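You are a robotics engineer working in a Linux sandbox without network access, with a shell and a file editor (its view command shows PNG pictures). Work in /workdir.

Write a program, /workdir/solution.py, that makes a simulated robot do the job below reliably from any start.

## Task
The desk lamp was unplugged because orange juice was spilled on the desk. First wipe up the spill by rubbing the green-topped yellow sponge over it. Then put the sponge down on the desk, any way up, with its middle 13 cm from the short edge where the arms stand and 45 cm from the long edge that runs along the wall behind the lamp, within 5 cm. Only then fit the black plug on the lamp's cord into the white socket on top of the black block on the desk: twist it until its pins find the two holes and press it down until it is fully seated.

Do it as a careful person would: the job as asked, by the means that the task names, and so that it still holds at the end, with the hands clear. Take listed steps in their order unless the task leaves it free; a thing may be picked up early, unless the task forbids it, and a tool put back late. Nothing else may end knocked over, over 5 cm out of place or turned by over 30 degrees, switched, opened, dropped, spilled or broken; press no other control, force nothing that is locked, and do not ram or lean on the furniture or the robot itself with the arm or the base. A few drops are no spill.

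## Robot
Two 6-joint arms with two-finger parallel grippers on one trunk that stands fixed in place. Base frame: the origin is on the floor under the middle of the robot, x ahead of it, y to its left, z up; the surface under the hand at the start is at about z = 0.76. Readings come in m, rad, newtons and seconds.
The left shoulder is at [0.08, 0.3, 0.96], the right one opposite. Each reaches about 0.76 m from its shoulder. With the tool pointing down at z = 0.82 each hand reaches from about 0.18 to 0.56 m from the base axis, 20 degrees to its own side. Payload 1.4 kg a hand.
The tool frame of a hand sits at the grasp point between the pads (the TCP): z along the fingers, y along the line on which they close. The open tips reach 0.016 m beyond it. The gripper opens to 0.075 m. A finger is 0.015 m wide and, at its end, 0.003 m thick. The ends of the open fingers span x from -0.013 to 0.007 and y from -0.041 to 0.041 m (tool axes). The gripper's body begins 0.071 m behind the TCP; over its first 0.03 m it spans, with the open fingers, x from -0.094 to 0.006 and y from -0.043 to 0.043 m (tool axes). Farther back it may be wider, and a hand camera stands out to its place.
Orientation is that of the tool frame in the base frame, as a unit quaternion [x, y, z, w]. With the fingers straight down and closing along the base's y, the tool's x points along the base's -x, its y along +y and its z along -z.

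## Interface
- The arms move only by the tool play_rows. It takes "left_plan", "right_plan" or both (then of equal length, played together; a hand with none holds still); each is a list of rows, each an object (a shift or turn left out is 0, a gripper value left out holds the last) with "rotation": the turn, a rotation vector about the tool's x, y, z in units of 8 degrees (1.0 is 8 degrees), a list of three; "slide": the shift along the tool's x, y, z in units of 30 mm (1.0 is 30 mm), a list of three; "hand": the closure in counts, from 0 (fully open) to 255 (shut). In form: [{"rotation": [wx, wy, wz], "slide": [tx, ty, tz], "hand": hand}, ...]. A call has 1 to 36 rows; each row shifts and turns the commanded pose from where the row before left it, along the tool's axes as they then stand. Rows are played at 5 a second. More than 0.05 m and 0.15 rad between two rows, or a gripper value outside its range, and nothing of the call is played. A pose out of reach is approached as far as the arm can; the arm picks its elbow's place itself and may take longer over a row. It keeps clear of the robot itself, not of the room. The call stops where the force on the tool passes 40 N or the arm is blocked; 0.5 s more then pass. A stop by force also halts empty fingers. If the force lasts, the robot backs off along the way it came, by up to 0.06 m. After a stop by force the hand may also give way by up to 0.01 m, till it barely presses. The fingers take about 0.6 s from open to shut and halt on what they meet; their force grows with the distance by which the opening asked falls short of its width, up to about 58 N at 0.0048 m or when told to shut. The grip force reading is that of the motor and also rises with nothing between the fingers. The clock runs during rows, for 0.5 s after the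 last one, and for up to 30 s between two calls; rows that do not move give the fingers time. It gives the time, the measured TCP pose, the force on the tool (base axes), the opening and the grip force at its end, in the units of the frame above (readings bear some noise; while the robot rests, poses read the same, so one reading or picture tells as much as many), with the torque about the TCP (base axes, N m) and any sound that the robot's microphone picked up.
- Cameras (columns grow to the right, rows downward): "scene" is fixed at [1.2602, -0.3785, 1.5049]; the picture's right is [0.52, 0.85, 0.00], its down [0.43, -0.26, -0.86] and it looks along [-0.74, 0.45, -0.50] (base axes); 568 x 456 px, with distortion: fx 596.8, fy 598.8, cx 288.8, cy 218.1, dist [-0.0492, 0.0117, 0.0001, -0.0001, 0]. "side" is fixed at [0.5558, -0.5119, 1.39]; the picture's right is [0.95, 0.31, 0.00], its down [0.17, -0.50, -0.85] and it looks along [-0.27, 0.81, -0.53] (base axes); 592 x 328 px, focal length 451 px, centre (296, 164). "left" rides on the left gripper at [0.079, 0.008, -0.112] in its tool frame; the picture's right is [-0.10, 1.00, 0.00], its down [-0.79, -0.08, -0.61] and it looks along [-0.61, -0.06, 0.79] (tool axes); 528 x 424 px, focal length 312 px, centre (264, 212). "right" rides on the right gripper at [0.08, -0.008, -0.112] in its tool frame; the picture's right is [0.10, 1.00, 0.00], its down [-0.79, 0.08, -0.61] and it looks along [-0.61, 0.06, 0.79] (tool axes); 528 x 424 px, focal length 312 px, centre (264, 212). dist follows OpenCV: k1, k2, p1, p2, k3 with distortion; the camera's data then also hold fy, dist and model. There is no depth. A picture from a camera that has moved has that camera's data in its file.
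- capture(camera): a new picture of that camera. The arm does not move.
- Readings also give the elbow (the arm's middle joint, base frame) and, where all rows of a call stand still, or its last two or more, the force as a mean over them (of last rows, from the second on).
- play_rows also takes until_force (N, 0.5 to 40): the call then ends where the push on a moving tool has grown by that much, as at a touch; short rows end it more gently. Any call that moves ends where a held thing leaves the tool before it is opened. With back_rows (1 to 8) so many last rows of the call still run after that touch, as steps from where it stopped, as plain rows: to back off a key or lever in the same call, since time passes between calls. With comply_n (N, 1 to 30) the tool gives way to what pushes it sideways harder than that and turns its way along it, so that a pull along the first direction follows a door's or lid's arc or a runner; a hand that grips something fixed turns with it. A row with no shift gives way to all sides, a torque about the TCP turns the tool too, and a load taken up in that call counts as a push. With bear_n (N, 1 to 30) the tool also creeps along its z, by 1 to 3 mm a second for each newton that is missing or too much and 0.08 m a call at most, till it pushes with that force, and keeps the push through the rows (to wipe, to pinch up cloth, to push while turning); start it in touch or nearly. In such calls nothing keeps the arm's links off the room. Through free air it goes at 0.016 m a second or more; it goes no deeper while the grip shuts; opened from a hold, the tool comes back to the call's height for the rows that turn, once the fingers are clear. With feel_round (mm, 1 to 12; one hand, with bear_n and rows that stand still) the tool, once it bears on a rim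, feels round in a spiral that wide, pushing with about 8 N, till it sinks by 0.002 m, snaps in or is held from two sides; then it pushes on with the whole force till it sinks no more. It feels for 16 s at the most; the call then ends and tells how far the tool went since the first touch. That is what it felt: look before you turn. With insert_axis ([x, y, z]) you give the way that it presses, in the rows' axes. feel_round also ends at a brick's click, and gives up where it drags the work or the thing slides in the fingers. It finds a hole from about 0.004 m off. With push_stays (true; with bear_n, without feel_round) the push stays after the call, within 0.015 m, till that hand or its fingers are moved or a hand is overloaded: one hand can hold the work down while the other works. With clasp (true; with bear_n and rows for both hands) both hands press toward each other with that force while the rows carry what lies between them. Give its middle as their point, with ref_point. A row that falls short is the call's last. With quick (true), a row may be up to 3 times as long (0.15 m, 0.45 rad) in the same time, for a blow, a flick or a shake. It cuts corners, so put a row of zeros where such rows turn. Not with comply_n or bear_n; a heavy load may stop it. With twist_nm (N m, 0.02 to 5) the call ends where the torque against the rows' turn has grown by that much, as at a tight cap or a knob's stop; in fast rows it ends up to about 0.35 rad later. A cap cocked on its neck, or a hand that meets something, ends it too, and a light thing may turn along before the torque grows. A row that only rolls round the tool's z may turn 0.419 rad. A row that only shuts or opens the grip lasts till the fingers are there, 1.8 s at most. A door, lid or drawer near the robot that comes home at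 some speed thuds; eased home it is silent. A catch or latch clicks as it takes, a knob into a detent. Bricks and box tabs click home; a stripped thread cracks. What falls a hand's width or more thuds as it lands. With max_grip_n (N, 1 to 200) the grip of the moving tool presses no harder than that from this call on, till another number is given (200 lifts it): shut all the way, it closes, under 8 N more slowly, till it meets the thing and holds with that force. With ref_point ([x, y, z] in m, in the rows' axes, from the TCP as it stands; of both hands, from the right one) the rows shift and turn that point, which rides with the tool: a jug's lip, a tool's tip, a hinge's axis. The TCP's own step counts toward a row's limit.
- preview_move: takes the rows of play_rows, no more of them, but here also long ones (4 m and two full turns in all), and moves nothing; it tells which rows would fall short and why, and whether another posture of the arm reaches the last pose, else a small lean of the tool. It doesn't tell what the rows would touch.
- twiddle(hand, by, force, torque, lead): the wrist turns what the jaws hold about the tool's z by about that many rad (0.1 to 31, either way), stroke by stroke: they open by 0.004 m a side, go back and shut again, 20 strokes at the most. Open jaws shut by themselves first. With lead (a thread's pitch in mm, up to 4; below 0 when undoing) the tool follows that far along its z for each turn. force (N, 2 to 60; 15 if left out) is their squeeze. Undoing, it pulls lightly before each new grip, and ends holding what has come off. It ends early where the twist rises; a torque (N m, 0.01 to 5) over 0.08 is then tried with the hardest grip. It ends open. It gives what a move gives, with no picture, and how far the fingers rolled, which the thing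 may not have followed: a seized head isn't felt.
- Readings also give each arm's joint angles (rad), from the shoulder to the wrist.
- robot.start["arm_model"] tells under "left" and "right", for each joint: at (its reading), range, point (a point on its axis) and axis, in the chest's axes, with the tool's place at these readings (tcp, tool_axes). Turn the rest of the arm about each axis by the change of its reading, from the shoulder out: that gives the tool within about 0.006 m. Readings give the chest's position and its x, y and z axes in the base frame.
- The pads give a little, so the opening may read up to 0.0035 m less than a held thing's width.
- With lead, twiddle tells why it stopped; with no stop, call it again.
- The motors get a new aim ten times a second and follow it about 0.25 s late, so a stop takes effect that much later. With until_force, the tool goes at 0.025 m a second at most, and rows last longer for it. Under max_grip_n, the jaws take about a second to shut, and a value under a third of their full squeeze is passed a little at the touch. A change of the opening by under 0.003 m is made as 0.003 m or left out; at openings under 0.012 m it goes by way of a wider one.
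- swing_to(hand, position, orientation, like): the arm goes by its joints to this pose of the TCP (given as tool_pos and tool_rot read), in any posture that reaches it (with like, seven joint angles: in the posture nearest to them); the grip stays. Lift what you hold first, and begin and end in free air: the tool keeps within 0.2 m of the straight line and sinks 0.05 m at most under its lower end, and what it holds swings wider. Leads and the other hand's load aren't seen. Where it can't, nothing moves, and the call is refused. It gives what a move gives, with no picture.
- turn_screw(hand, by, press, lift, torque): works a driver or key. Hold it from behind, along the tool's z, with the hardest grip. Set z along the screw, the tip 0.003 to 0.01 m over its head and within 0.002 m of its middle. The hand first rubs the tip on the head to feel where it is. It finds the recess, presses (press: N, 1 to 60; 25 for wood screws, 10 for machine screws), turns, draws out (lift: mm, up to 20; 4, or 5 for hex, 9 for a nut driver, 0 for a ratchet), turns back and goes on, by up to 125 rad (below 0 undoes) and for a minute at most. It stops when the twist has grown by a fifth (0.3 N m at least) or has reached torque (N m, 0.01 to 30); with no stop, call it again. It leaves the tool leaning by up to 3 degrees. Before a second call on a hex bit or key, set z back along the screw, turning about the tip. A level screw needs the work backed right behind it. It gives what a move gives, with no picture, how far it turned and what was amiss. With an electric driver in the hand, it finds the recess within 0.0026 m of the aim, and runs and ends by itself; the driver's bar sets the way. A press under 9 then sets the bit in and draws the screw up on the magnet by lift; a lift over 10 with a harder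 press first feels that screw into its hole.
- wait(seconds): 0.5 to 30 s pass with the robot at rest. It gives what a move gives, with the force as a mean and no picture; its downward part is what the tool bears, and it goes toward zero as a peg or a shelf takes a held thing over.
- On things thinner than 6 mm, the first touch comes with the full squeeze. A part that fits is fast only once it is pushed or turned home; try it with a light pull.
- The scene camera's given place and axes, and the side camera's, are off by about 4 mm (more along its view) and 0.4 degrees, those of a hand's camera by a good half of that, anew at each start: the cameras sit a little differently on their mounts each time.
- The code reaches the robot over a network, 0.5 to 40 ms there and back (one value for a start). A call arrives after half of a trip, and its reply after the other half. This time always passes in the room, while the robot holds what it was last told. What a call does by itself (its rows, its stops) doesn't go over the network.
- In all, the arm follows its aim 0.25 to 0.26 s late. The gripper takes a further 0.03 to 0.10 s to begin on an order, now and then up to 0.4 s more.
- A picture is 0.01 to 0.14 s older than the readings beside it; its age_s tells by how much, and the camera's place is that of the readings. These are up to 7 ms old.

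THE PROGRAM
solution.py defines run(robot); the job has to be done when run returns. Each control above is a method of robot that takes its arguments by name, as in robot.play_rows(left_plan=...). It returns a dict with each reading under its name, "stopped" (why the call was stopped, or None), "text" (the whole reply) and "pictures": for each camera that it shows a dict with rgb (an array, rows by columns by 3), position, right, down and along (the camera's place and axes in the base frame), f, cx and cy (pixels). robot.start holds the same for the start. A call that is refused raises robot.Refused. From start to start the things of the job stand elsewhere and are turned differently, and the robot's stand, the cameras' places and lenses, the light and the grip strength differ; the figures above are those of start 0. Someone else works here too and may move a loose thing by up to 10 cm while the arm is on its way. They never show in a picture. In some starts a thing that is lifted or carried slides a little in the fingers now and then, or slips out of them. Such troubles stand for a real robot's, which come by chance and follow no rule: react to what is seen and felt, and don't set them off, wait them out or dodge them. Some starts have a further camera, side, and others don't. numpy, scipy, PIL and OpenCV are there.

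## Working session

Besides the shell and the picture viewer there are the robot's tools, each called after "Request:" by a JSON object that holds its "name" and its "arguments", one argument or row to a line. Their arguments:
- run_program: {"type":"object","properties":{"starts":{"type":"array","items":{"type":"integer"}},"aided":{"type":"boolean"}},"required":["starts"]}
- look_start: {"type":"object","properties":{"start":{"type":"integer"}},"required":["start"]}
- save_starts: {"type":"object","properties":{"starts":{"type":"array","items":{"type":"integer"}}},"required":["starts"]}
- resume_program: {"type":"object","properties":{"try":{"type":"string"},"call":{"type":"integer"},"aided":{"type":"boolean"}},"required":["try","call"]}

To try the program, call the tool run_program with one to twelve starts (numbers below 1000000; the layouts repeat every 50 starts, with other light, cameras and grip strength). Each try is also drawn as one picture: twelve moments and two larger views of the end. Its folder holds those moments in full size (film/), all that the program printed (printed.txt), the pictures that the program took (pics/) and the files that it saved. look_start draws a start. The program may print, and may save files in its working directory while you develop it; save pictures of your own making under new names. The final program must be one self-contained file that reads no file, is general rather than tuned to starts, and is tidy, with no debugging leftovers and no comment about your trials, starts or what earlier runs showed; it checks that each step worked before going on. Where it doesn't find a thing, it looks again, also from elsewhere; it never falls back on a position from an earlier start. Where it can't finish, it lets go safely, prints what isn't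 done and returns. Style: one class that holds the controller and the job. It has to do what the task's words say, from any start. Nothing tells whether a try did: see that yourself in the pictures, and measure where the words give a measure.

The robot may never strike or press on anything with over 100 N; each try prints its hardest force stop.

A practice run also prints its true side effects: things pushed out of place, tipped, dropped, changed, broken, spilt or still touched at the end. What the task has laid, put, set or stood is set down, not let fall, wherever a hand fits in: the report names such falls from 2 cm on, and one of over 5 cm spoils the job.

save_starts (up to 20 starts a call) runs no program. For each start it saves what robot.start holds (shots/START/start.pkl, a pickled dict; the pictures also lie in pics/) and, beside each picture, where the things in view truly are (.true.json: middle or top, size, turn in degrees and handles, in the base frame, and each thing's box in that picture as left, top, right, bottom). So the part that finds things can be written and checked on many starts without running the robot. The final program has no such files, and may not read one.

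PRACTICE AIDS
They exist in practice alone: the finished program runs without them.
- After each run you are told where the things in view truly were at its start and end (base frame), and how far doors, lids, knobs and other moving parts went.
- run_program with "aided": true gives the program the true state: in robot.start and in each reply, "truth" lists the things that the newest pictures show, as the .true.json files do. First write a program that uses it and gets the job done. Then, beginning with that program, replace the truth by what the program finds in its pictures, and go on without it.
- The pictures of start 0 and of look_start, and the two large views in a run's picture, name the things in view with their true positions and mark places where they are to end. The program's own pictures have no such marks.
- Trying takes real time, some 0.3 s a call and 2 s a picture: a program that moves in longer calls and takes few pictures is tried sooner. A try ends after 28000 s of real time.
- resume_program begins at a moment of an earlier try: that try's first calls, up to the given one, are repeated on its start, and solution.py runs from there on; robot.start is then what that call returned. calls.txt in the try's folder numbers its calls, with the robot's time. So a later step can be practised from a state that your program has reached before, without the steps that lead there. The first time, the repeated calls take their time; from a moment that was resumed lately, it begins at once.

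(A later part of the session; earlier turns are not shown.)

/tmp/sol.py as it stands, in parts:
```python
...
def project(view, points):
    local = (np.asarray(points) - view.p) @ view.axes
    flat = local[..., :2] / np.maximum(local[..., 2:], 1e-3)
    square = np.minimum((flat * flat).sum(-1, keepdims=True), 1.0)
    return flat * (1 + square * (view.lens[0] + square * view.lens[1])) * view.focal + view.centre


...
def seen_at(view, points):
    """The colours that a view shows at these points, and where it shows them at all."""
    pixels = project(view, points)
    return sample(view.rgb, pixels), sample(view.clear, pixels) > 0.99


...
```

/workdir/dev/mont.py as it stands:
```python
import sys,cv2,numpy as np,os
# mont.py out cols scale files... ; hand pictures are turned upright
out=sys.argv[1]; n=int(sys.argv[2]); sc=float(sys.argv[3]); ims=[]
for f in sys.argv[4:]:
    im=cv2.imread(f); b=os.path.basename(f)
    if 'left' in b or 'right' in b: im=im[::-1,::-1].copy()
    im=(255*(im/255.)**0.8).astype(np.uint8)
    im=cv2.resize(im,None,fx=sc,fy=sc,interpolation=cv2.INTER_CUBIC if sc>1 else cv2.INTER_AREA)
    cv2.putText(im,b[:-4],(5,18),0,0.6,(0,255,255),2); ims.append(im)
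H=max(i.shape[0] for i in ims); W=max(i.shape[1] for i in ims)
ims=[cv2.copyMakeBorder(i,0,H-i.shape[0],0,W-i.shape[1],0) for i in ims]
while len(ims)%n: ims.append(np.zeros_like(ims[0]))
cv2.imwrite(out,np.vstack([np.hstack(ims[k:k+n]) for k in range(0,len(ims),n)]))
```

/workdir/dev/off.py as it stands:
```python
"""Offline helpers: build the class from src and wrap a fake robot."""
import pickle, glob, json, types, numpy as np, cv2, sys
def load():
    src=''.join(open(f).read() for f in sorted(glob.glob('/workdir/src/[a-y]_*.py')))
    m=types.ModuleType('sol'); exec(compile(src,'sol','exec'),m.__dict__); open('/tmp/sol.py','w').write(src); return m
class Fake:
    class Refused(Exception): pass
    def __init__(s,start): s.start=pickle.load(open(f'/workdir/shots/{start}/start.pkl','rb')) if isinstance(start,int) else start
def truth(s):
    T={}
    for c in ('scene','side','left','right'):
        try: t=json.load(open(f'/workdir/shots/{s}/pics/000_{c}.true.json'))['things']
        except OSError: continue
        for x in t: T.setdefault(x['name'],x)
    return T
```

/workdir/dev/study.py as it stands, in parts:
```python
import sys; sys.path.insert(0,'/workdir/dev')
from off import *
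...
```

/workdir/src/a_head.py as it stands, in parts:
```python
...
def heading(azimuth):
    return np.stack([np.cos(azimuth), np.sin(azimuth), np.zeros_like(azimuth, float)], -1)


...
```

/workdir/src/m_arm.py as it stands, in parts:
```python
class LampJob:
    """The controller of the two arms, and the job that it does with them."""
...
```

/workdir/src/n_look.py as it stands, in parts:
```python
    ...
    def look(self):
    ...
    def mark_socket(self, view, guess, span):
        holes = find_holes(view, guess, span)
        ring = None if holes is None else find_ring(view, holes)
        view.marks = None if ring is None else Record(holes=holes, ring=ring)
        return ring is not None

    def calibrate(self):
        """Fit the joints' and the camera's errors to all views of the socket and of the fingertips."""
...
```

Request:
{"name": "run_program", "arguments": {
  "starts": [7,16],
  "aided": true
}}

```text
start 7: the program crashed; ended at 16 s after 16 calls; force stops 0; side effects: sponge was laid on the spill, not wiped over it; picture: runs/020_start7/film.png
truly, at the start (base frame, m): sponge middle [0.547, -0.115, 0.776]; desk middle [0.817, -1.001, 0.38], turned -45.0 degrees; lamp plug middle [0.724, -0.306, 0.789], turned -112.0 degrees; desk socket middle [0.785, -0.177, 0.794], turned -45.0 degrees; coin middle [0.315, -0.506, 0.761], turned 105.0 degrees; magnifying glass middle [0.205, -0.502, 0.769], turned -33.0 degrees; coin middle [0.371, -0.499, 0.761], turned 5.0 degrees; coin middle [0.417, -0.523, 0.761], turned 55.0 degrees; coin middle [0.368, -0.552, 0.761], turned -45.0 degrees
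truly, at the end (base frame, m): sponge middle [0.547, -0.115, 0.776]; desk middle [0.817, -1.001, 0.38], turned -45.0 degrees; lamp plug middle [0.724, -0.306, 0.789], turned -112.0 degrees; desk socket middle [0.785, -0.177, 0.794], turned -45.0 degrees; note checker middle [0.636, -0.467, 0.804], turned -45.0 degrees; eraser middle [0.767, -0.364, 0.766], turned -20.0 degrees; note checker switch middle [0.697, -0.505, 0.851], turned to -12.0 degrees (shut -12.0, open 12.0); lamp cord middle [0.831, -0.363, 0.791]; coin middle [0.417, -0.523, 0.761], turned 55.0 degrees; coin middle [0.371, -0.499, 0.761], turned 5.0 degrees; coin middle [0.368, -0.552, 0.761], turned -45.0 degrees; desk lamp switch middle [0.989, -0.396, 0.785], turned to 12.0 degrees (shut -12.0, open 12.0); coin middle [0.315, -0.506, 0.761], turned 105.0 degrees; usb stick middle [0.58, -0.679, 0.764], turned -5.0 degrees
truly, parts that move: note checker switch turns from -12 (shut) to 12 (open) degrees: -12 at the start, -12 to -12 on the way, -12 at the end; desk lamp switch turns from -12 (shut) to 12 (open) degrees: 12 at the start, 12 to 12 on the way, 12 at the end
Traceback (most recent call last):
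  File "solution.py", line 584, in run
    d.choose_arm(C[0]); d.find_socket(C)
                        ~~~~~~~~~~~~~^^^
  File "solution.py", line 550, in find_socket
    raise GiveUp("the socket could not be measured")
<run_path>.GiveUp: the socket could not be measured

start 16: the program ran to its end; ended at 39 s after 40 calls; force stops 0; side effects: sponge was laid on the spill, not wiped over it; picture: runs/020_start16/film.png
truly, at the start (base frame, m): sponge middle [0.537, 0.154, 0.776]; desk middle [1.335, -0.28, 0.38], turned 0.0 degrees; lamp plug middle [0.698, 0.108, 0.78], turned -141.0 degrees; desk socket middle [0.73, 0.28, 0.794], turned 0.0 degrees
truly, at the end (base frame, m): sponge middle [0.537, 0.154, 0.776]; desk middle [1.335, -0.28, 0.38], turned 0.0 degrees; lamp plug middle [0.698, 0.108, 0.78], turned -141.0 degrees; desk socket middle [0.73, 0.28, 0.794], turned 0.0 degrees; note checker middle [0.83, -0.03, 0.804], turned 0.0 degrees; lamp cord middle [0.813, 0.213, 0.77]; magnifying glass middle [0.55, -0.36, 0.769], turned 12.0 degrees; eraser middle [0.85, 0.135, 0.766], turned 25.0 degrees; coin middle [0.665, -0.24, 0.761], turned 50.0 degrees
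truly, parts that move: note checker switch turns from -12 (shut) to 12 (open) degrees: -12 at the start, -12 to -12 on the way, -12 at the end; desk lamp switch turns from -12 (shut) to 12 (open) degrees: 12 at the start, 12 to 12 on the way, 12 at the end
[72, 72, 62, 57, 72] [0.7301 0.2657 0.805 ] -0.7 [ 0.  -0.7  2.  -0.2 -2.6  2.2] [-0.9 -0.4 -0.6]
```

```bash
cd /workdir && python3 dev/mont.py /tmp/m.png 5 0.7 $(ls runs/020_start7/pics/*.png | grep -v /000) $(ls runs/020_start16/pics/*.png | grep -v /000)
```

```text
(no output)
```

View /tmp/m.png

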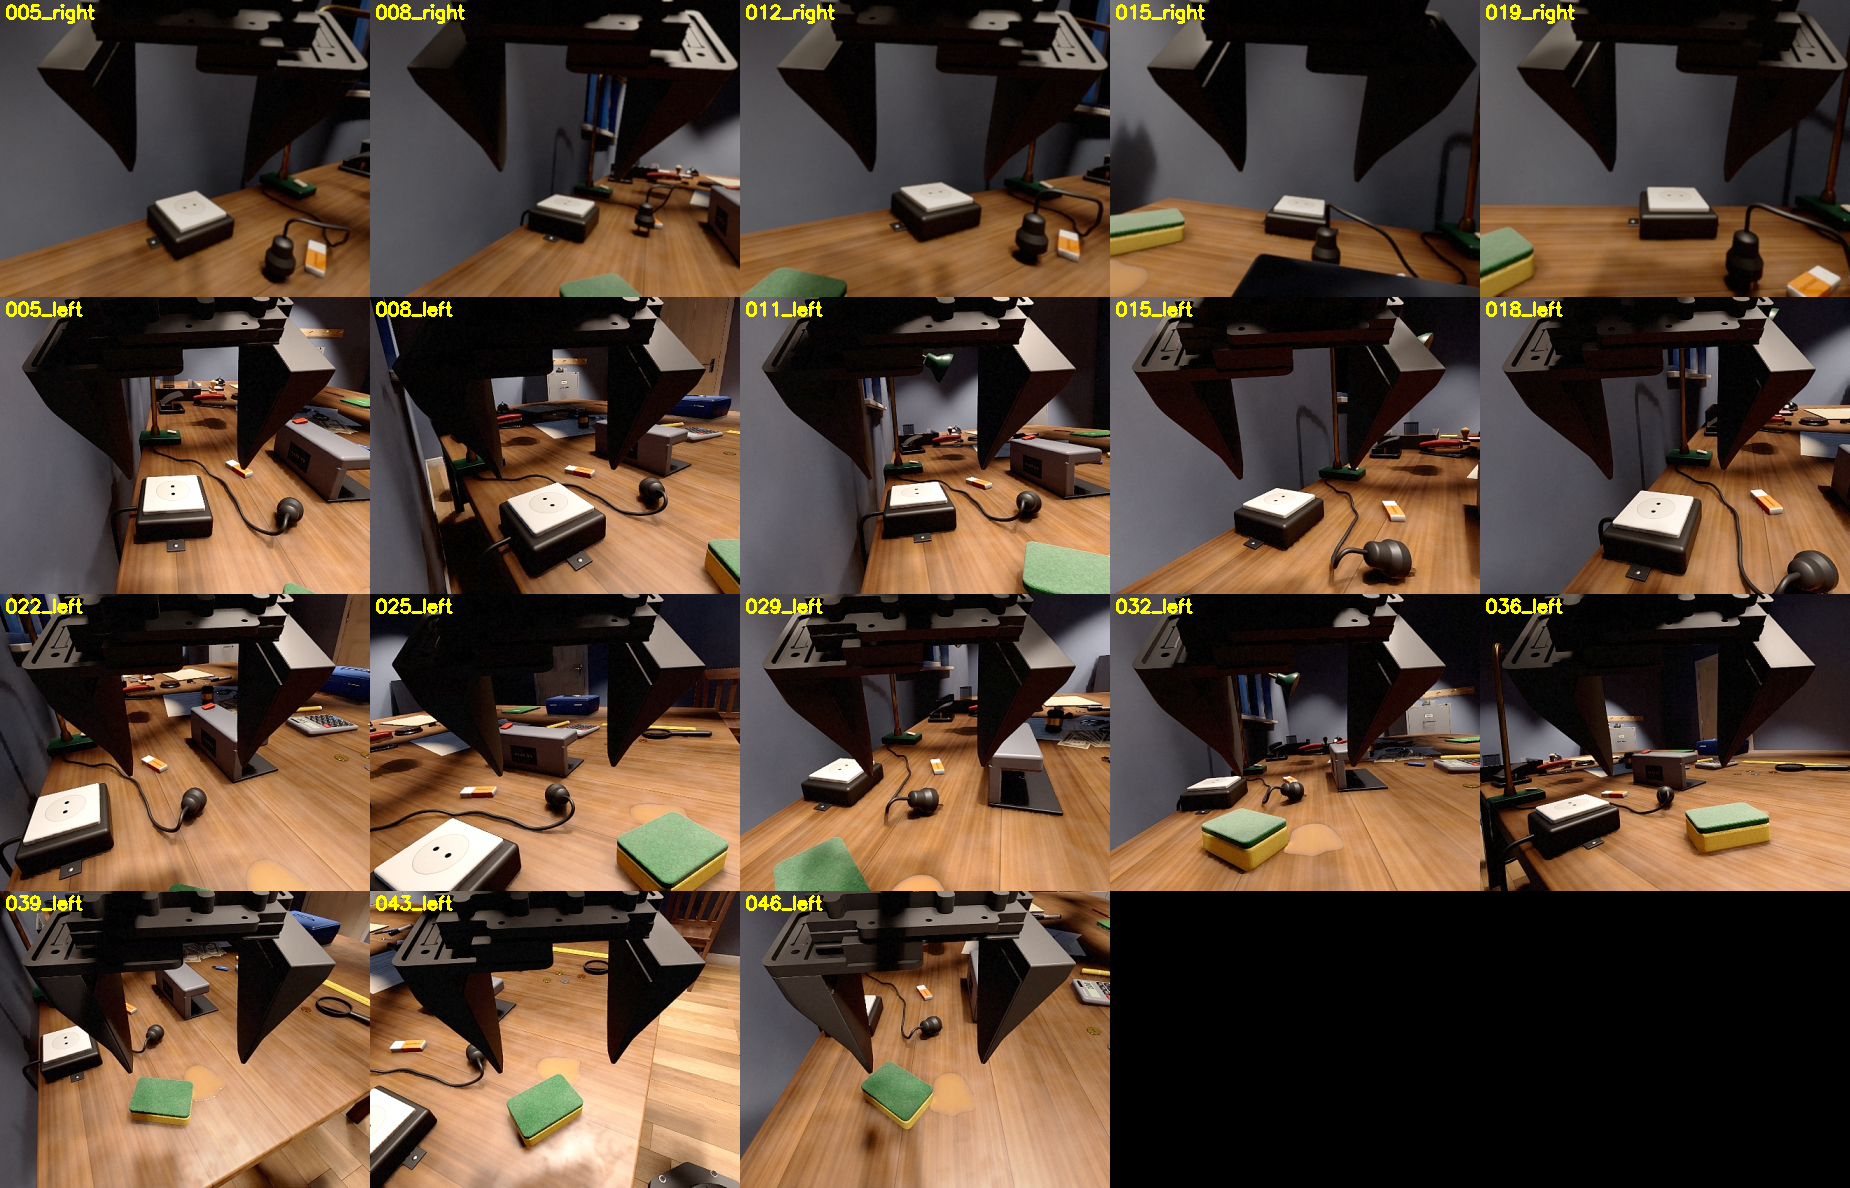

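```bash
cd /workdir && cat >> dev/off.py <<'E'
def replay(S,run,side=None,upto=None):
    """A job object with the hand views of a run (no calibration yet)."""
    start,log=pickle.load(open(glob.glob(f'/workdir/runs/{run}*/log.pkl')[0],'rb'))
    f=Fake(start); d=S.LampJob(f); d.log=log
    for i,(name,k,r) in enumerate(log[:upto]):
        if name=='capture' and k['camera'] in ('left','right'):
            d.side=k['camera']; f.capture=lambda camera,r=r:r; v=d.look(); v.truth={t['name']:t for t in r.get('truth',[])}; v.call=i+1
        elif name!='capture': d.state=r
    return d
def show(ims,n,sc=1,out='/tmp/m.png',gamma=1):
    ims=[cv2.resize(np.clip(255*(np.clip(i,0,255)/255.)**gamma,0,255).astype(np.uint8),None,fx=sc,fy=sc,interpolation=cv2.INTER_CUBIC if sc>1 else cv2.INTER_AREA) for i in ims]
    ims=[np.dstack([i]*3) if i.ndim==2 else i[...,::-1] for i in ims]
    H=max(i.shape[0] for i in ims); W=max(i.shape[1] for i in ims)
    ims=[cv2.copyMakeBorder(np.ascontiguousarray(i),0,H-i.shape[0],0,W-i.shape[1],0) for i in ims]
    while len(ims)%n: ims.append(np.zeros_like(ims[0]))
    cv2.imwrite(out,np.vstack([np.hstack(ims[k:k+n]) for k in range(0,len(ims),n)]))
E
cat > /tmp/t2.py <<'E'
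import sys; sys.path.insert(0,'/workdir/dev')
from off import *
S=load(); d=replay(S,'020_start16'); d.socket=np.array([0.73,0.27,0.805]); d.desk_azimuth=0
for v in d.views: 
    if d.mark_socket(v,d.socket,0.04): d.calibrate()
print([v.marks and len(v.marks.ring) for v in d.views]); fit=d.calibrate(); print(np.round(fit.x,2)); print(d.socket)
play=fit.x[15:].reshape(-1,3); ims=[]
for v,pl in zip([v for v in d.views if v.marks],play):
    c=d.socket+pl*1e-3; o=''
    for k in range(4):
        n=S.heading(d.desk_azimuth+k*np.pi/2); t=np.cross(S.UP,n); r=np.arange(0.025,0.062,0.0001)
        X=c+r[:,None,None]*n+np.linspace(-0.03,0.03,20)[None,:,None]*t
        rgb,seen=S.seen_at(v,X)
        if not seen.all(): continue
        L=rgb.mean((1,2)); g=-np.gradient(S.gaussian_filter1d(L,3)); e=v.p-(c+n*0.042)
        o+=' | tan %.2f edge %.1f'%(e@n/e[2],r[g.argmax()]*1e3)
    print(o)
    u=np.rint(S.project(v,c)).astype(int); ims.append(cv2.getRectSubPix(v.rgb,(160,120),tuple(map(float,u)))[::-1,::-1])
show(ims[:8],4,2.8)
E
python3 /tmp/t2.py
```

```text
[72, 72, 61, 56, 72, 72, 72, None, None, 58, None, None, None]
[ 0.01 -0.13  0.78  0.33 -0.89  0.68  0.84  0.31 -1.18 -1.31 -1.1  -0.06
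  0.73  0.27 -0.01 -0.22  1.67 -0.09 -0.27  0.52 -0.06  1.69 -1.31  0.15
 -0.23  0.62  0.09 -0.31  2.03 -0.02  0.22 -2.8   0.05  0.12 -0.58  0.06
 -0.65 -0.54 -0.08]
[0.72676531 0.26609772 0.805     ]
 | tan -1.63 edge 40.2 | tan 1.20 edge 45.6 | tan -0.26 edge 41.7
 | tan -1.73 edge 40.4 | tan 0.51 edge 43.1 | tan 1.18 edge 45.9 | tan -1.06 edge 40.3
 | tan -3.12 edge 40.3 | tan -0.22 edge 41.8 | tan 2.45 edge 50.0 | tan -0.46 edge 41.8
 | tan -2.34 edge 39.4 | tan -2.05 edge 40.0 | tan 1.69 edge 47.2 | tan 1.40 edge 51.6
 | tan -1.77 edge 40.0 | tan -0.91 edge 40.5 | tan 1.23 edge 45.6 | tan 0.38 edge 44.8
 | tan -1.56 edge 40.2 | tan -0.61 edge 40.7 | tan 1.14 edge 45.5 | tan 0.20 edge 43.5
 | tan -1.49 edge 40.4 | tan -0.84 edge 40.7
 | tan -3.97 edge 39.7 | tan 0.87 edge 44.1 | tan 3.13 edge 51.6 | tan -1.71 edge 40.2
```

View /tmp/m.png

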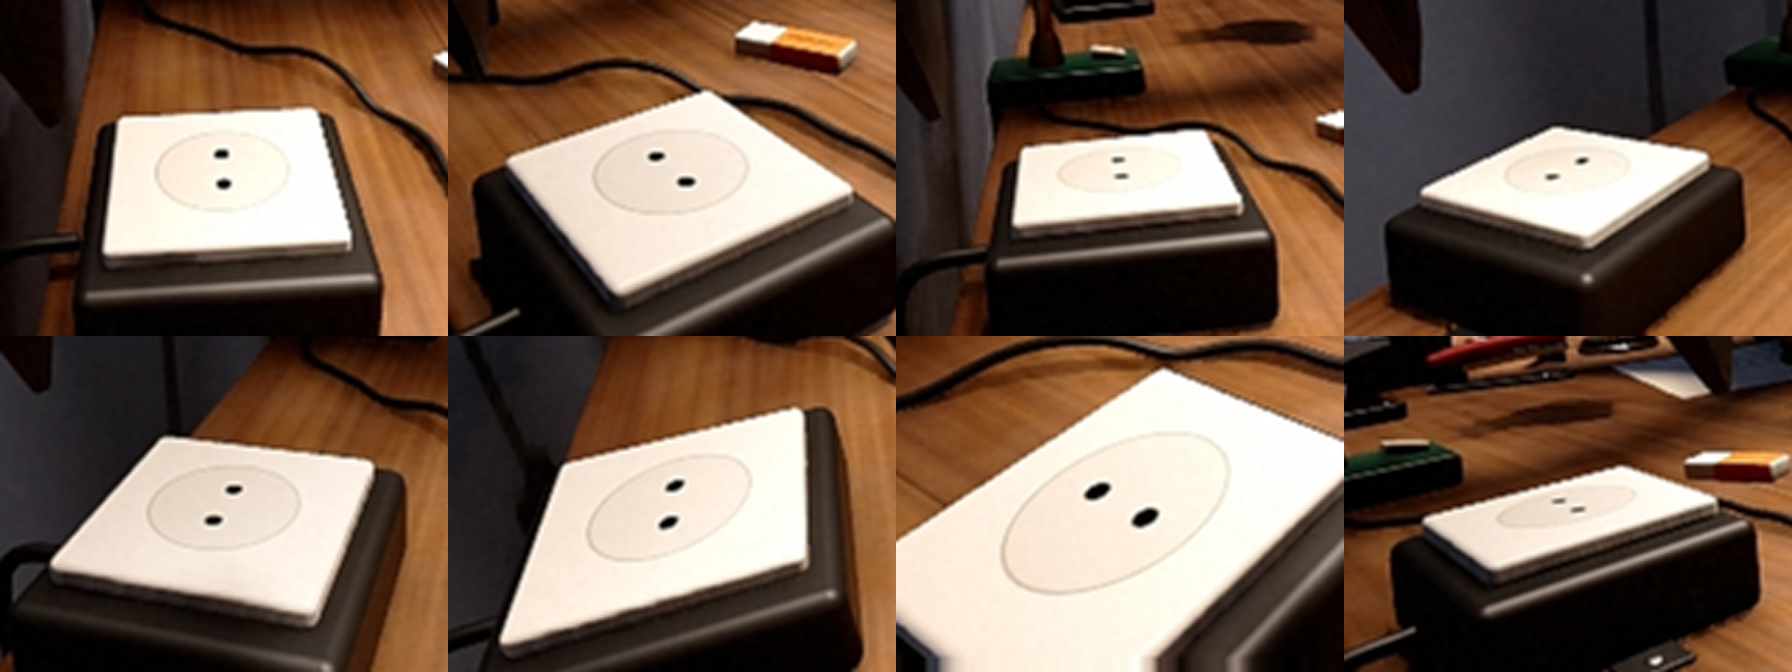

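```bash
cd /workdir && ls -la . src dev runs | head -120 && wc -l src/*.py dev/*.py
```

```text
.:
total 64
drwxr-xr-x  9 agent agent  4096 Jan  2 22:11 .
drwxr-xr-x 22 root  root   4096 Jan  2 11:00 ..
drwxr-xr-x  2 agent agent  4096 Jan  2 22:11 __pycache__
drwxr-xr-x  2 agent agent  4096 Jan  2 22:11 dev
drwxr-xr-x  2 agent agent  4096 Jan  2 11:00 pics
drwxr-xr-x 21 agent agent  4096 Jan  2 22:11 runs
drwxr-xr-x 52 agent agent  4096 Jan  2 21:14 shots
-rw-r--r--  1 agent agent 27714 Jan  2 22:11 solution.py
drwxr-xr-x  2 agent agent  4096 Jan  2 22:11 src
drwxr-xr-x  3 agent agent  4096 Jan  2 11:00 start0

dev:
total 88
drwxr-xr-x 2 agent agent 4096 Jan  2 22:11 .
drwxr-xr-x 9 agent agent 4096 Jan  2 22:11 ..
-rw-r--r-- 1 agent agent 2090 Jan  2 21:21 base.py
-rw-r--r-- 1 agent agent  119 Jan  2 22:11 build.sh
-rw-r--r-- 1 agent agent 1220 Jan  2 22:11 devtools.py
-rw-r--r-- 1 agent agent 1303 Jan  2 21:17 e1.py
-rw-r--r-- 1 agent agent  770 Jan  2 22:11 e10.py
-rw-r--r-- 1 agent agent  940 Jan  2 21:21 e2.py
-rw-r--r-- 1 agent agent  934 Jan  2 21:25 e3.py
-rw-r--r-- 1 agent agent  784 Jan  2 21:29 e4.py
-rw-r--r-- 1 agent agent 1015 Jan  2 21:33 e5.py
-rw-r--r-- 1 agent agent 1006 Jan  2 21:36 e6.py
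-rw-r--r-- 1 agent agent 1053 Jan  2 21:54 e7.py
-rw-r--r-- 1 agent agent  438 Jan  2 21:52 e8.py
-rw-r--r-- 1 agent agent 1030 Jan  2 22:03 e9.py
-rw-r--r-- 1 agent agent 1738 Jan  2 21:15 kin.py
-rwxr-xr-x 1 agent agent  169 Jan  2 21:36 last.sh
-rw-r--r-- 1 agent agent  774 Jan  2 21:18 mont.py
-rw-r--r-- 1 agent agent 1914 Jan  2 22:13 off.py
-rw-r--r-- 1 agent agent  467 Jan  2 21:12 sheet.py
-rw-r--r-- 1 agent agent 2696 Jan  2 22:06 study.py
-rw-r--r-- 1 agent agent 1144 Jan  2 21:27 vis0.py

runs:
total 84
drwxr-xr-x 21 agent agent 4096 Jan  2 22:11 .
drwxr-xr-x  9 agent agent 4096 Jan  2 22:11 ..
drwxr-xr-x  4 agent agent 4096 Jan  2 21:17 004_start5
drwxr-xr-x  4 agent agent 4096 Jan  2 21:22 005_start5
drwxr-xr-x  4 agent agent 4096 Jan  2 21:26 006_start5
drwxr-xr-x  4 agent agent 4096 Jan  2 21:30 007_start1
drwxr-xr-x  4 agent agent 4096 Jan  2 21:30 007_start5
drwxr-xr-x  4 agent agent 4096 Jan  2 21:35 008_start5
drwxr-xr-x  4 agent agent 4096 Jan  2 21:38 009_start5
drwxr-xr-x  4 agent agent 4096 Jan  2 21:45 010_start5
drwxr-xr-x  4 agent agent 4096 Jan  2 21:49 011_start5
drwxr-xr-x  4 agent agent 4096 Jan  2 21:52 012_start5
drwxr-xr-x  4 agent agent 4096 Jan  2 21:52 013_start5
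drwxr-xr-x  4 agent agent 4096 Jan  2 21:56 014_start5
drwxr-xr-x  4 agent agent 4096 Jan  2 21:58 015_start5
drwxr-xr-x  4 agent agent 4096 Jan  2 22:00 016_start5
drwxr-xr-x  4 agent agent 4096 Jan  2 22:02 017_start5
drwxr-xr-x  4 agent agent 4096 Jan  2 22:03 018_start5
drwxr-xr-x  4 agent agent 4096 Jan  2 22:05 019_start5
drwxr-xr-x  4 agent agent 4096 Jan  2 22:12 020_start16
drwxr-xr-x  4 agent agent 4096 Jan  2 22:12 020_start7

src:
total 44
drwxr-xr-x 2 agent agent 4096 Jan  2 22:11 .
drwxr-xr-x 9 agent agent 4096 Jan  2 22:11 ..
-rw-r--r-- 1 agent agent 2335 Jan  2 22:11 a_head.py
-rw-r--r-- 1 agent agent 5914 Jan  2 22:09 b_view.py
-rw-r--r-- 1 agent agent 4441 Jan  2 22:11 c_socket.py
-rw-r--r-- 1 agent agent 7674 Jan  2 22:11 m_arm.py
-rw-r--r-- 1 agent agent 5360 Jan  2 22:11 n_look.py
   72 src/a_head.py
  139 src/b_view.py
   84 src/c_socket.py
  160 src/m_arm.py
  102 src/n_look.py
   41 dev/base.py
   21 dev/devtools.py
   27 dev/e1.py
   11 dev/e10.py
   21 dev/e2.py
   14 dev/e3.py
   11 dev/e4.py
   20 dev/e5.py
   21 dev/e6.py
   22 dev/e7.py
   10 dev/e8.py
   17 dev/e9.py
   36 dev/kin.py
   13 dev/mont.py
   31 dev/off.py
   12 dev/sheet.py
   40 dev/study.py
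   21 dev/vis0.py
  946 total
```

```bash
cd /workdir && cat src/a_head.py src/b_view.py
```

```text
"""Wipe up the spill, put the sponge away, and plug the desk lamp in."""

from itertools import combinations, product
from types import SimpleNamespace as Record

import cv2
import numpy as np
from scipy.ndimage import gaussian_filter1d
from scipy.optimize import least_squares
from scipy.spatial.transform import Rotation

UP = np.array([0.0, 0.0, 1.0])
DESK_Z = 0.76

# The arm: link lengths, and the grasp point as seen from the wrist's yaw axis.
SHOULDER_OUT, UPPER_ARM, FOREARM, FOREARM_KINK, WRIST_LINK = 0.02, 0.264, 0.2522, 0.2402, 0.074
WRIST_TO_TCP = np.array([0.044, 0.0, 0.1663])
SIDES = {"left": 1.0, "right": -1.0}
JOINTS = [0, 1, 3, 4, 5, 6]
JOINT_STIFFNESS = np.array([80.0, 80.0, 80.0, 10.0, 10.0, 10.0])

# The hand, in tool axes: the corners of a finger, with y counted outward from its pad.
FULL_OPENING = 0.075
FINGER = np.array([[0.006, 0.0, 0.016], [-0.004, 0.0, 0.016], [0.006, 0.003, 0.016], [-0.004, 0.003, 0.016],
                   [-0.094, 0.0, -0.071], [-0.094, 0.012, -0.071], [0.006, 0.0, -0.071],
                   [0.006, 0.023, -0.04], [0.006, 0.027, -0.062]])
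FINGERTIPS = np.array([[0.005, 0.0385, 0.0155], [0.005, -0.0385, 0.0155]])
GAZE = np.array([-0.41, 0.0, 0.91])

# The things of the job, as made.
SPONGE_SIZE = np.array([0.09, 0.06, 0.031])
SOCKET_Z, PLATE_HALF, BLOCK_HALF, SOCKET_RING = DESK_Z + 0.045, 0.042, 0.053, 0.025
WALL_BEHIND_SOCKET = 0.165
PIN_OFFSET, PIN_LENGTH, PIN_RADIUS = 0.0095, 0.019, 0.0023


class GiveUp(Exception):
    """A step of the job cannot be finished."""


def unit(v):
    v = np.asarray(v, float)
    return v / np.maximum(np.linalg.norm(v, axis=-1, keepdims=True), 1e-12)


def limited(v, length):
    return v * min(1.0, length / max(np.linalg.norm(v), 1e-12))


def rot(vector):
    return cv2.Rodrigues(np.asarray(vector, float))[0]


def rotvec(matrix):
    return Rotation.from_matrix(matrix).as_rotvec()


def heading(azimuth):
    return np.stack([np.cos(azimuth), np.sin(azimuth), np.zeros_like(azimuth, float)], -1)


def azimuth_of(v):
    return np.arctan2(v[..., 1], v[..., 0])


def wrap(angle, period=2 * np.pi):
    return (angle + period / 2) % period - period / 2


def leaning(azimuth, lean):
    """Tool axes with the fingers leaning from straight down toward an azimuth."""
    return rot(UP * azimuth) @ rot([0.0, np.pi - lean, 0.0])


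# -------------------------------------------------------------------- pictures

def make_view(picture):
    rgb = np.asarray(picture["rgb"], np.float32)
    axes = Rotation.from_matrix(np.c_[picture["right"], picture["down"], picture["along"]]).as_matrix()
    return Record(rgb=rgb, p=np.array(picture["position"], float), axes=axes,
                  focal=np.array([picture["f"], picture.get("fy", picture["f"])]),
                  centre=np.array([picture["cx"], picture["cy"]]) - 0.5,
                  lens=picture.get("dist", (0.0, 0.0)), clear=np.ones(rgb.shape[:2], np.float32))


def project(view, points):
    local = (np.asarray(points) - view.p) @ view.axes
    flat = local[..., :2] / np.maximum(local[..., 2:], 1e-3)
    square = np.minimum((flat * flat).sum(-1, keepdims=True), 1.0)
    return flat * (1 + square * (view.lens[0] + square * view.lens[1])) * view.focal + view.centre


def ray(view, pixels):
    flat = (np.asarray(pixels, float) - view.centre) / view.focal
    return unit(np.concatenate([flat, np.ones_like(flat[..., :1])], -1)) @ view.axes.T


def on_plane(view, pixels, z):
    way = ray(view, pixels)
    return view.p + way * (z - view.p[2]) / np.minimum(way[..., 2:], -1e-3)


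def sample(image, pixels):
    """The image's values at these places; zero outside it."""
    flat = np.clip(pixels, -1e4, 1e4).astype(np.float32).reshape(-1, 2)
    padded = np.vstack([flat, np.zeros((-len(flat) % 512, 2), np.float32)]).reshape(-1, 512, 2)
    values = cv2.remap(image, padded, None, cv2.INTER_LINEAR)
    return values.reshape((-1,) + image.shape[2:])[:len(flat)].reshape(pixels.shape[:-1] + image.shape[2:])


def level_grid(middle, half, cell, azimuth=0.0):
    """A level square of points; its rows run along the azimuth."""
    steps = np.arange(-round(half / cell), round(half / cell) + 1) * cell
    return (np.asarray(middle) + steps[:, None, None] * heading(azimuth)
            + steps[None, :, None] * heading(azimuth + np.pi / 2))


def seen_at(view, points):
    """The colours that a view shows at these points, and where it shows them at all."""
    pixels = project(view, points)
    return sample(view.rgb, pixels), sample(view.clear, pixels) > 0.99


def blur(image, sigma):
    return cv2.GaussianBlur(np.asarray(image, np.float32), (0, 0), sigma)


def ramp(x, low, high):
    return np.clip((x - low) / (high - low), 0.0, 1.0).astype(np.float32)


def ring_kernel(inner, outer):
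    steps = np.arange(-int(outer), int(outer) + 1)
    radius = np.hypot(steps[:, None], steps[None, :])
    kernel = ((radius >= inner) & (radius <= outer)).astype(np.float32)
    return kernel / kernel.sum()


def mean_within(total, weight, inner, outer, prior):
    """Weighted means over a ring round each cell; they tend to a prior where little was seen."""
    kernel = ring_kernel(inner, outer)
    return (cv2.filter2D(total, -1, kernel) + 0.15 * prior) / (cv2.filter2D(weight, -1, kernel) + 0.15)


def peaks(score, count, apart):
    """The cells of the highest separate peaks, best first."""
    score, found = score.astype(np.float32), []
    for _ in range(count):
        cell = np.unravel_index(score.argmax(), score.shape)
        found.append((cell, float(score[cell])))
        cv2.circle(score, (int(cell[1]), int(cell[0])), apart, -9.0, -1)
    return found


def greenness(rgb):
    return ramp((rgb[..., 1] + 4) / (np.maximum(rgb[..., 0], rgb[..., 2]) + 6), 1.02, 1.14)


def yellowness(rgb):
    return ramp((rgb[..., 1] + 3) / (rgb[..., 0] + 6), 0.7, 0.78) * ramp((rgb[..., 1] + 3) / (rgb[..., 2] + 6), 1.7, 2.1)


def whiteness(rgb):
    return ramp(rgb.min(-1) / (rgb.max(-1) + 4), 0.62, 0.75) * ramp(rgb.mean(-1), 90, 150)


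def gather(views, points, measure):
    """The sum of a measure of colour over the views, and how many of them show each point."""
    total, weight = np.zeros((2,) + points.shape[:-1], np.float32)
    for view in views:
        rgb, seen = seen_at(view, points)
        total += measure(rgb) * seen
        weight += seen
    return total, weight


def sponge_candidates(views):
    """Where a green top of the sponge's size may be, best first."""
    cell = 0.004
    points = level_grid([0.55, 0.0, DESK_Z + SPONGE_SIZE[2]], 0.6, cell)
    green, weight = gather(views, points, greenness)
    yellow, _ = gather(views, points, yellowness)
    score = (mean_within(green, weight, 0, 0.03 / cell, 0) - mean_within(green, weight, 0.055 / cell, 0.075 / cell, 0.3)
             + np.minimum(3 * mean_within(yellow, weight, 0.025 / cell, 0.06 / cell, 0), 0.3))
    return [(points[at], value) for at, value in peaks(score, 3, 15)]


def socket_candidates(views):
    """Where a white plate with a dark border may be, best first."""
    cell = 0.004
    points = level_grid([0.55, 0.0, SOCKET_Z], 0.6, cell)
    white, weight = gather(views, points, whiteness)
    dark, _ = gather(views, points, lambda rgb: ramp(rgb.max(-1), 90, 50))
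    score = (mean_within(white, weight, 0, 0.036 / cell, 0) - mean_within(white, weight, 0.06 / cell, 0.08 / cell, 0.2)
             + np.minimum(mean_within(dark, weight, 0.048 / cell, 0.06 / cell, 0), 0.3))
    return [(points[at], value) for at, value in peaks(score, 4, 15)]


def finger_corners(opening):
    corners = FINGER + [0.0, opening / 2, 0.0]
    return corners, corners * [1, -1, 1]


def mask_hand(view, tool, opening, margin):
    """Mark the part of a hand camera's picture that the hand itself covers."""
    covered = np.zeros(view.rgb.shape[:2], np.uint8)
    rail = np.array([[x, y, z] for x in (-0.094, 0.006) for y in (-0.07, 0.07) for z in (-0.06, -0.09)])
    for corners in finger_corners(opening) + (rail,):
        outline = cv2.convexHull(np.rint(project(view, tool[0] + corners @ tool[1].T)).astype(np.int32))
        cv2.fillConvexPoly(covered, outline, 1)
    view.clear = 1.0 - cv2.dilate(covered, np.ones((2 * margin + 1,) * 2, np.uint8)).astype(np.float32)
```

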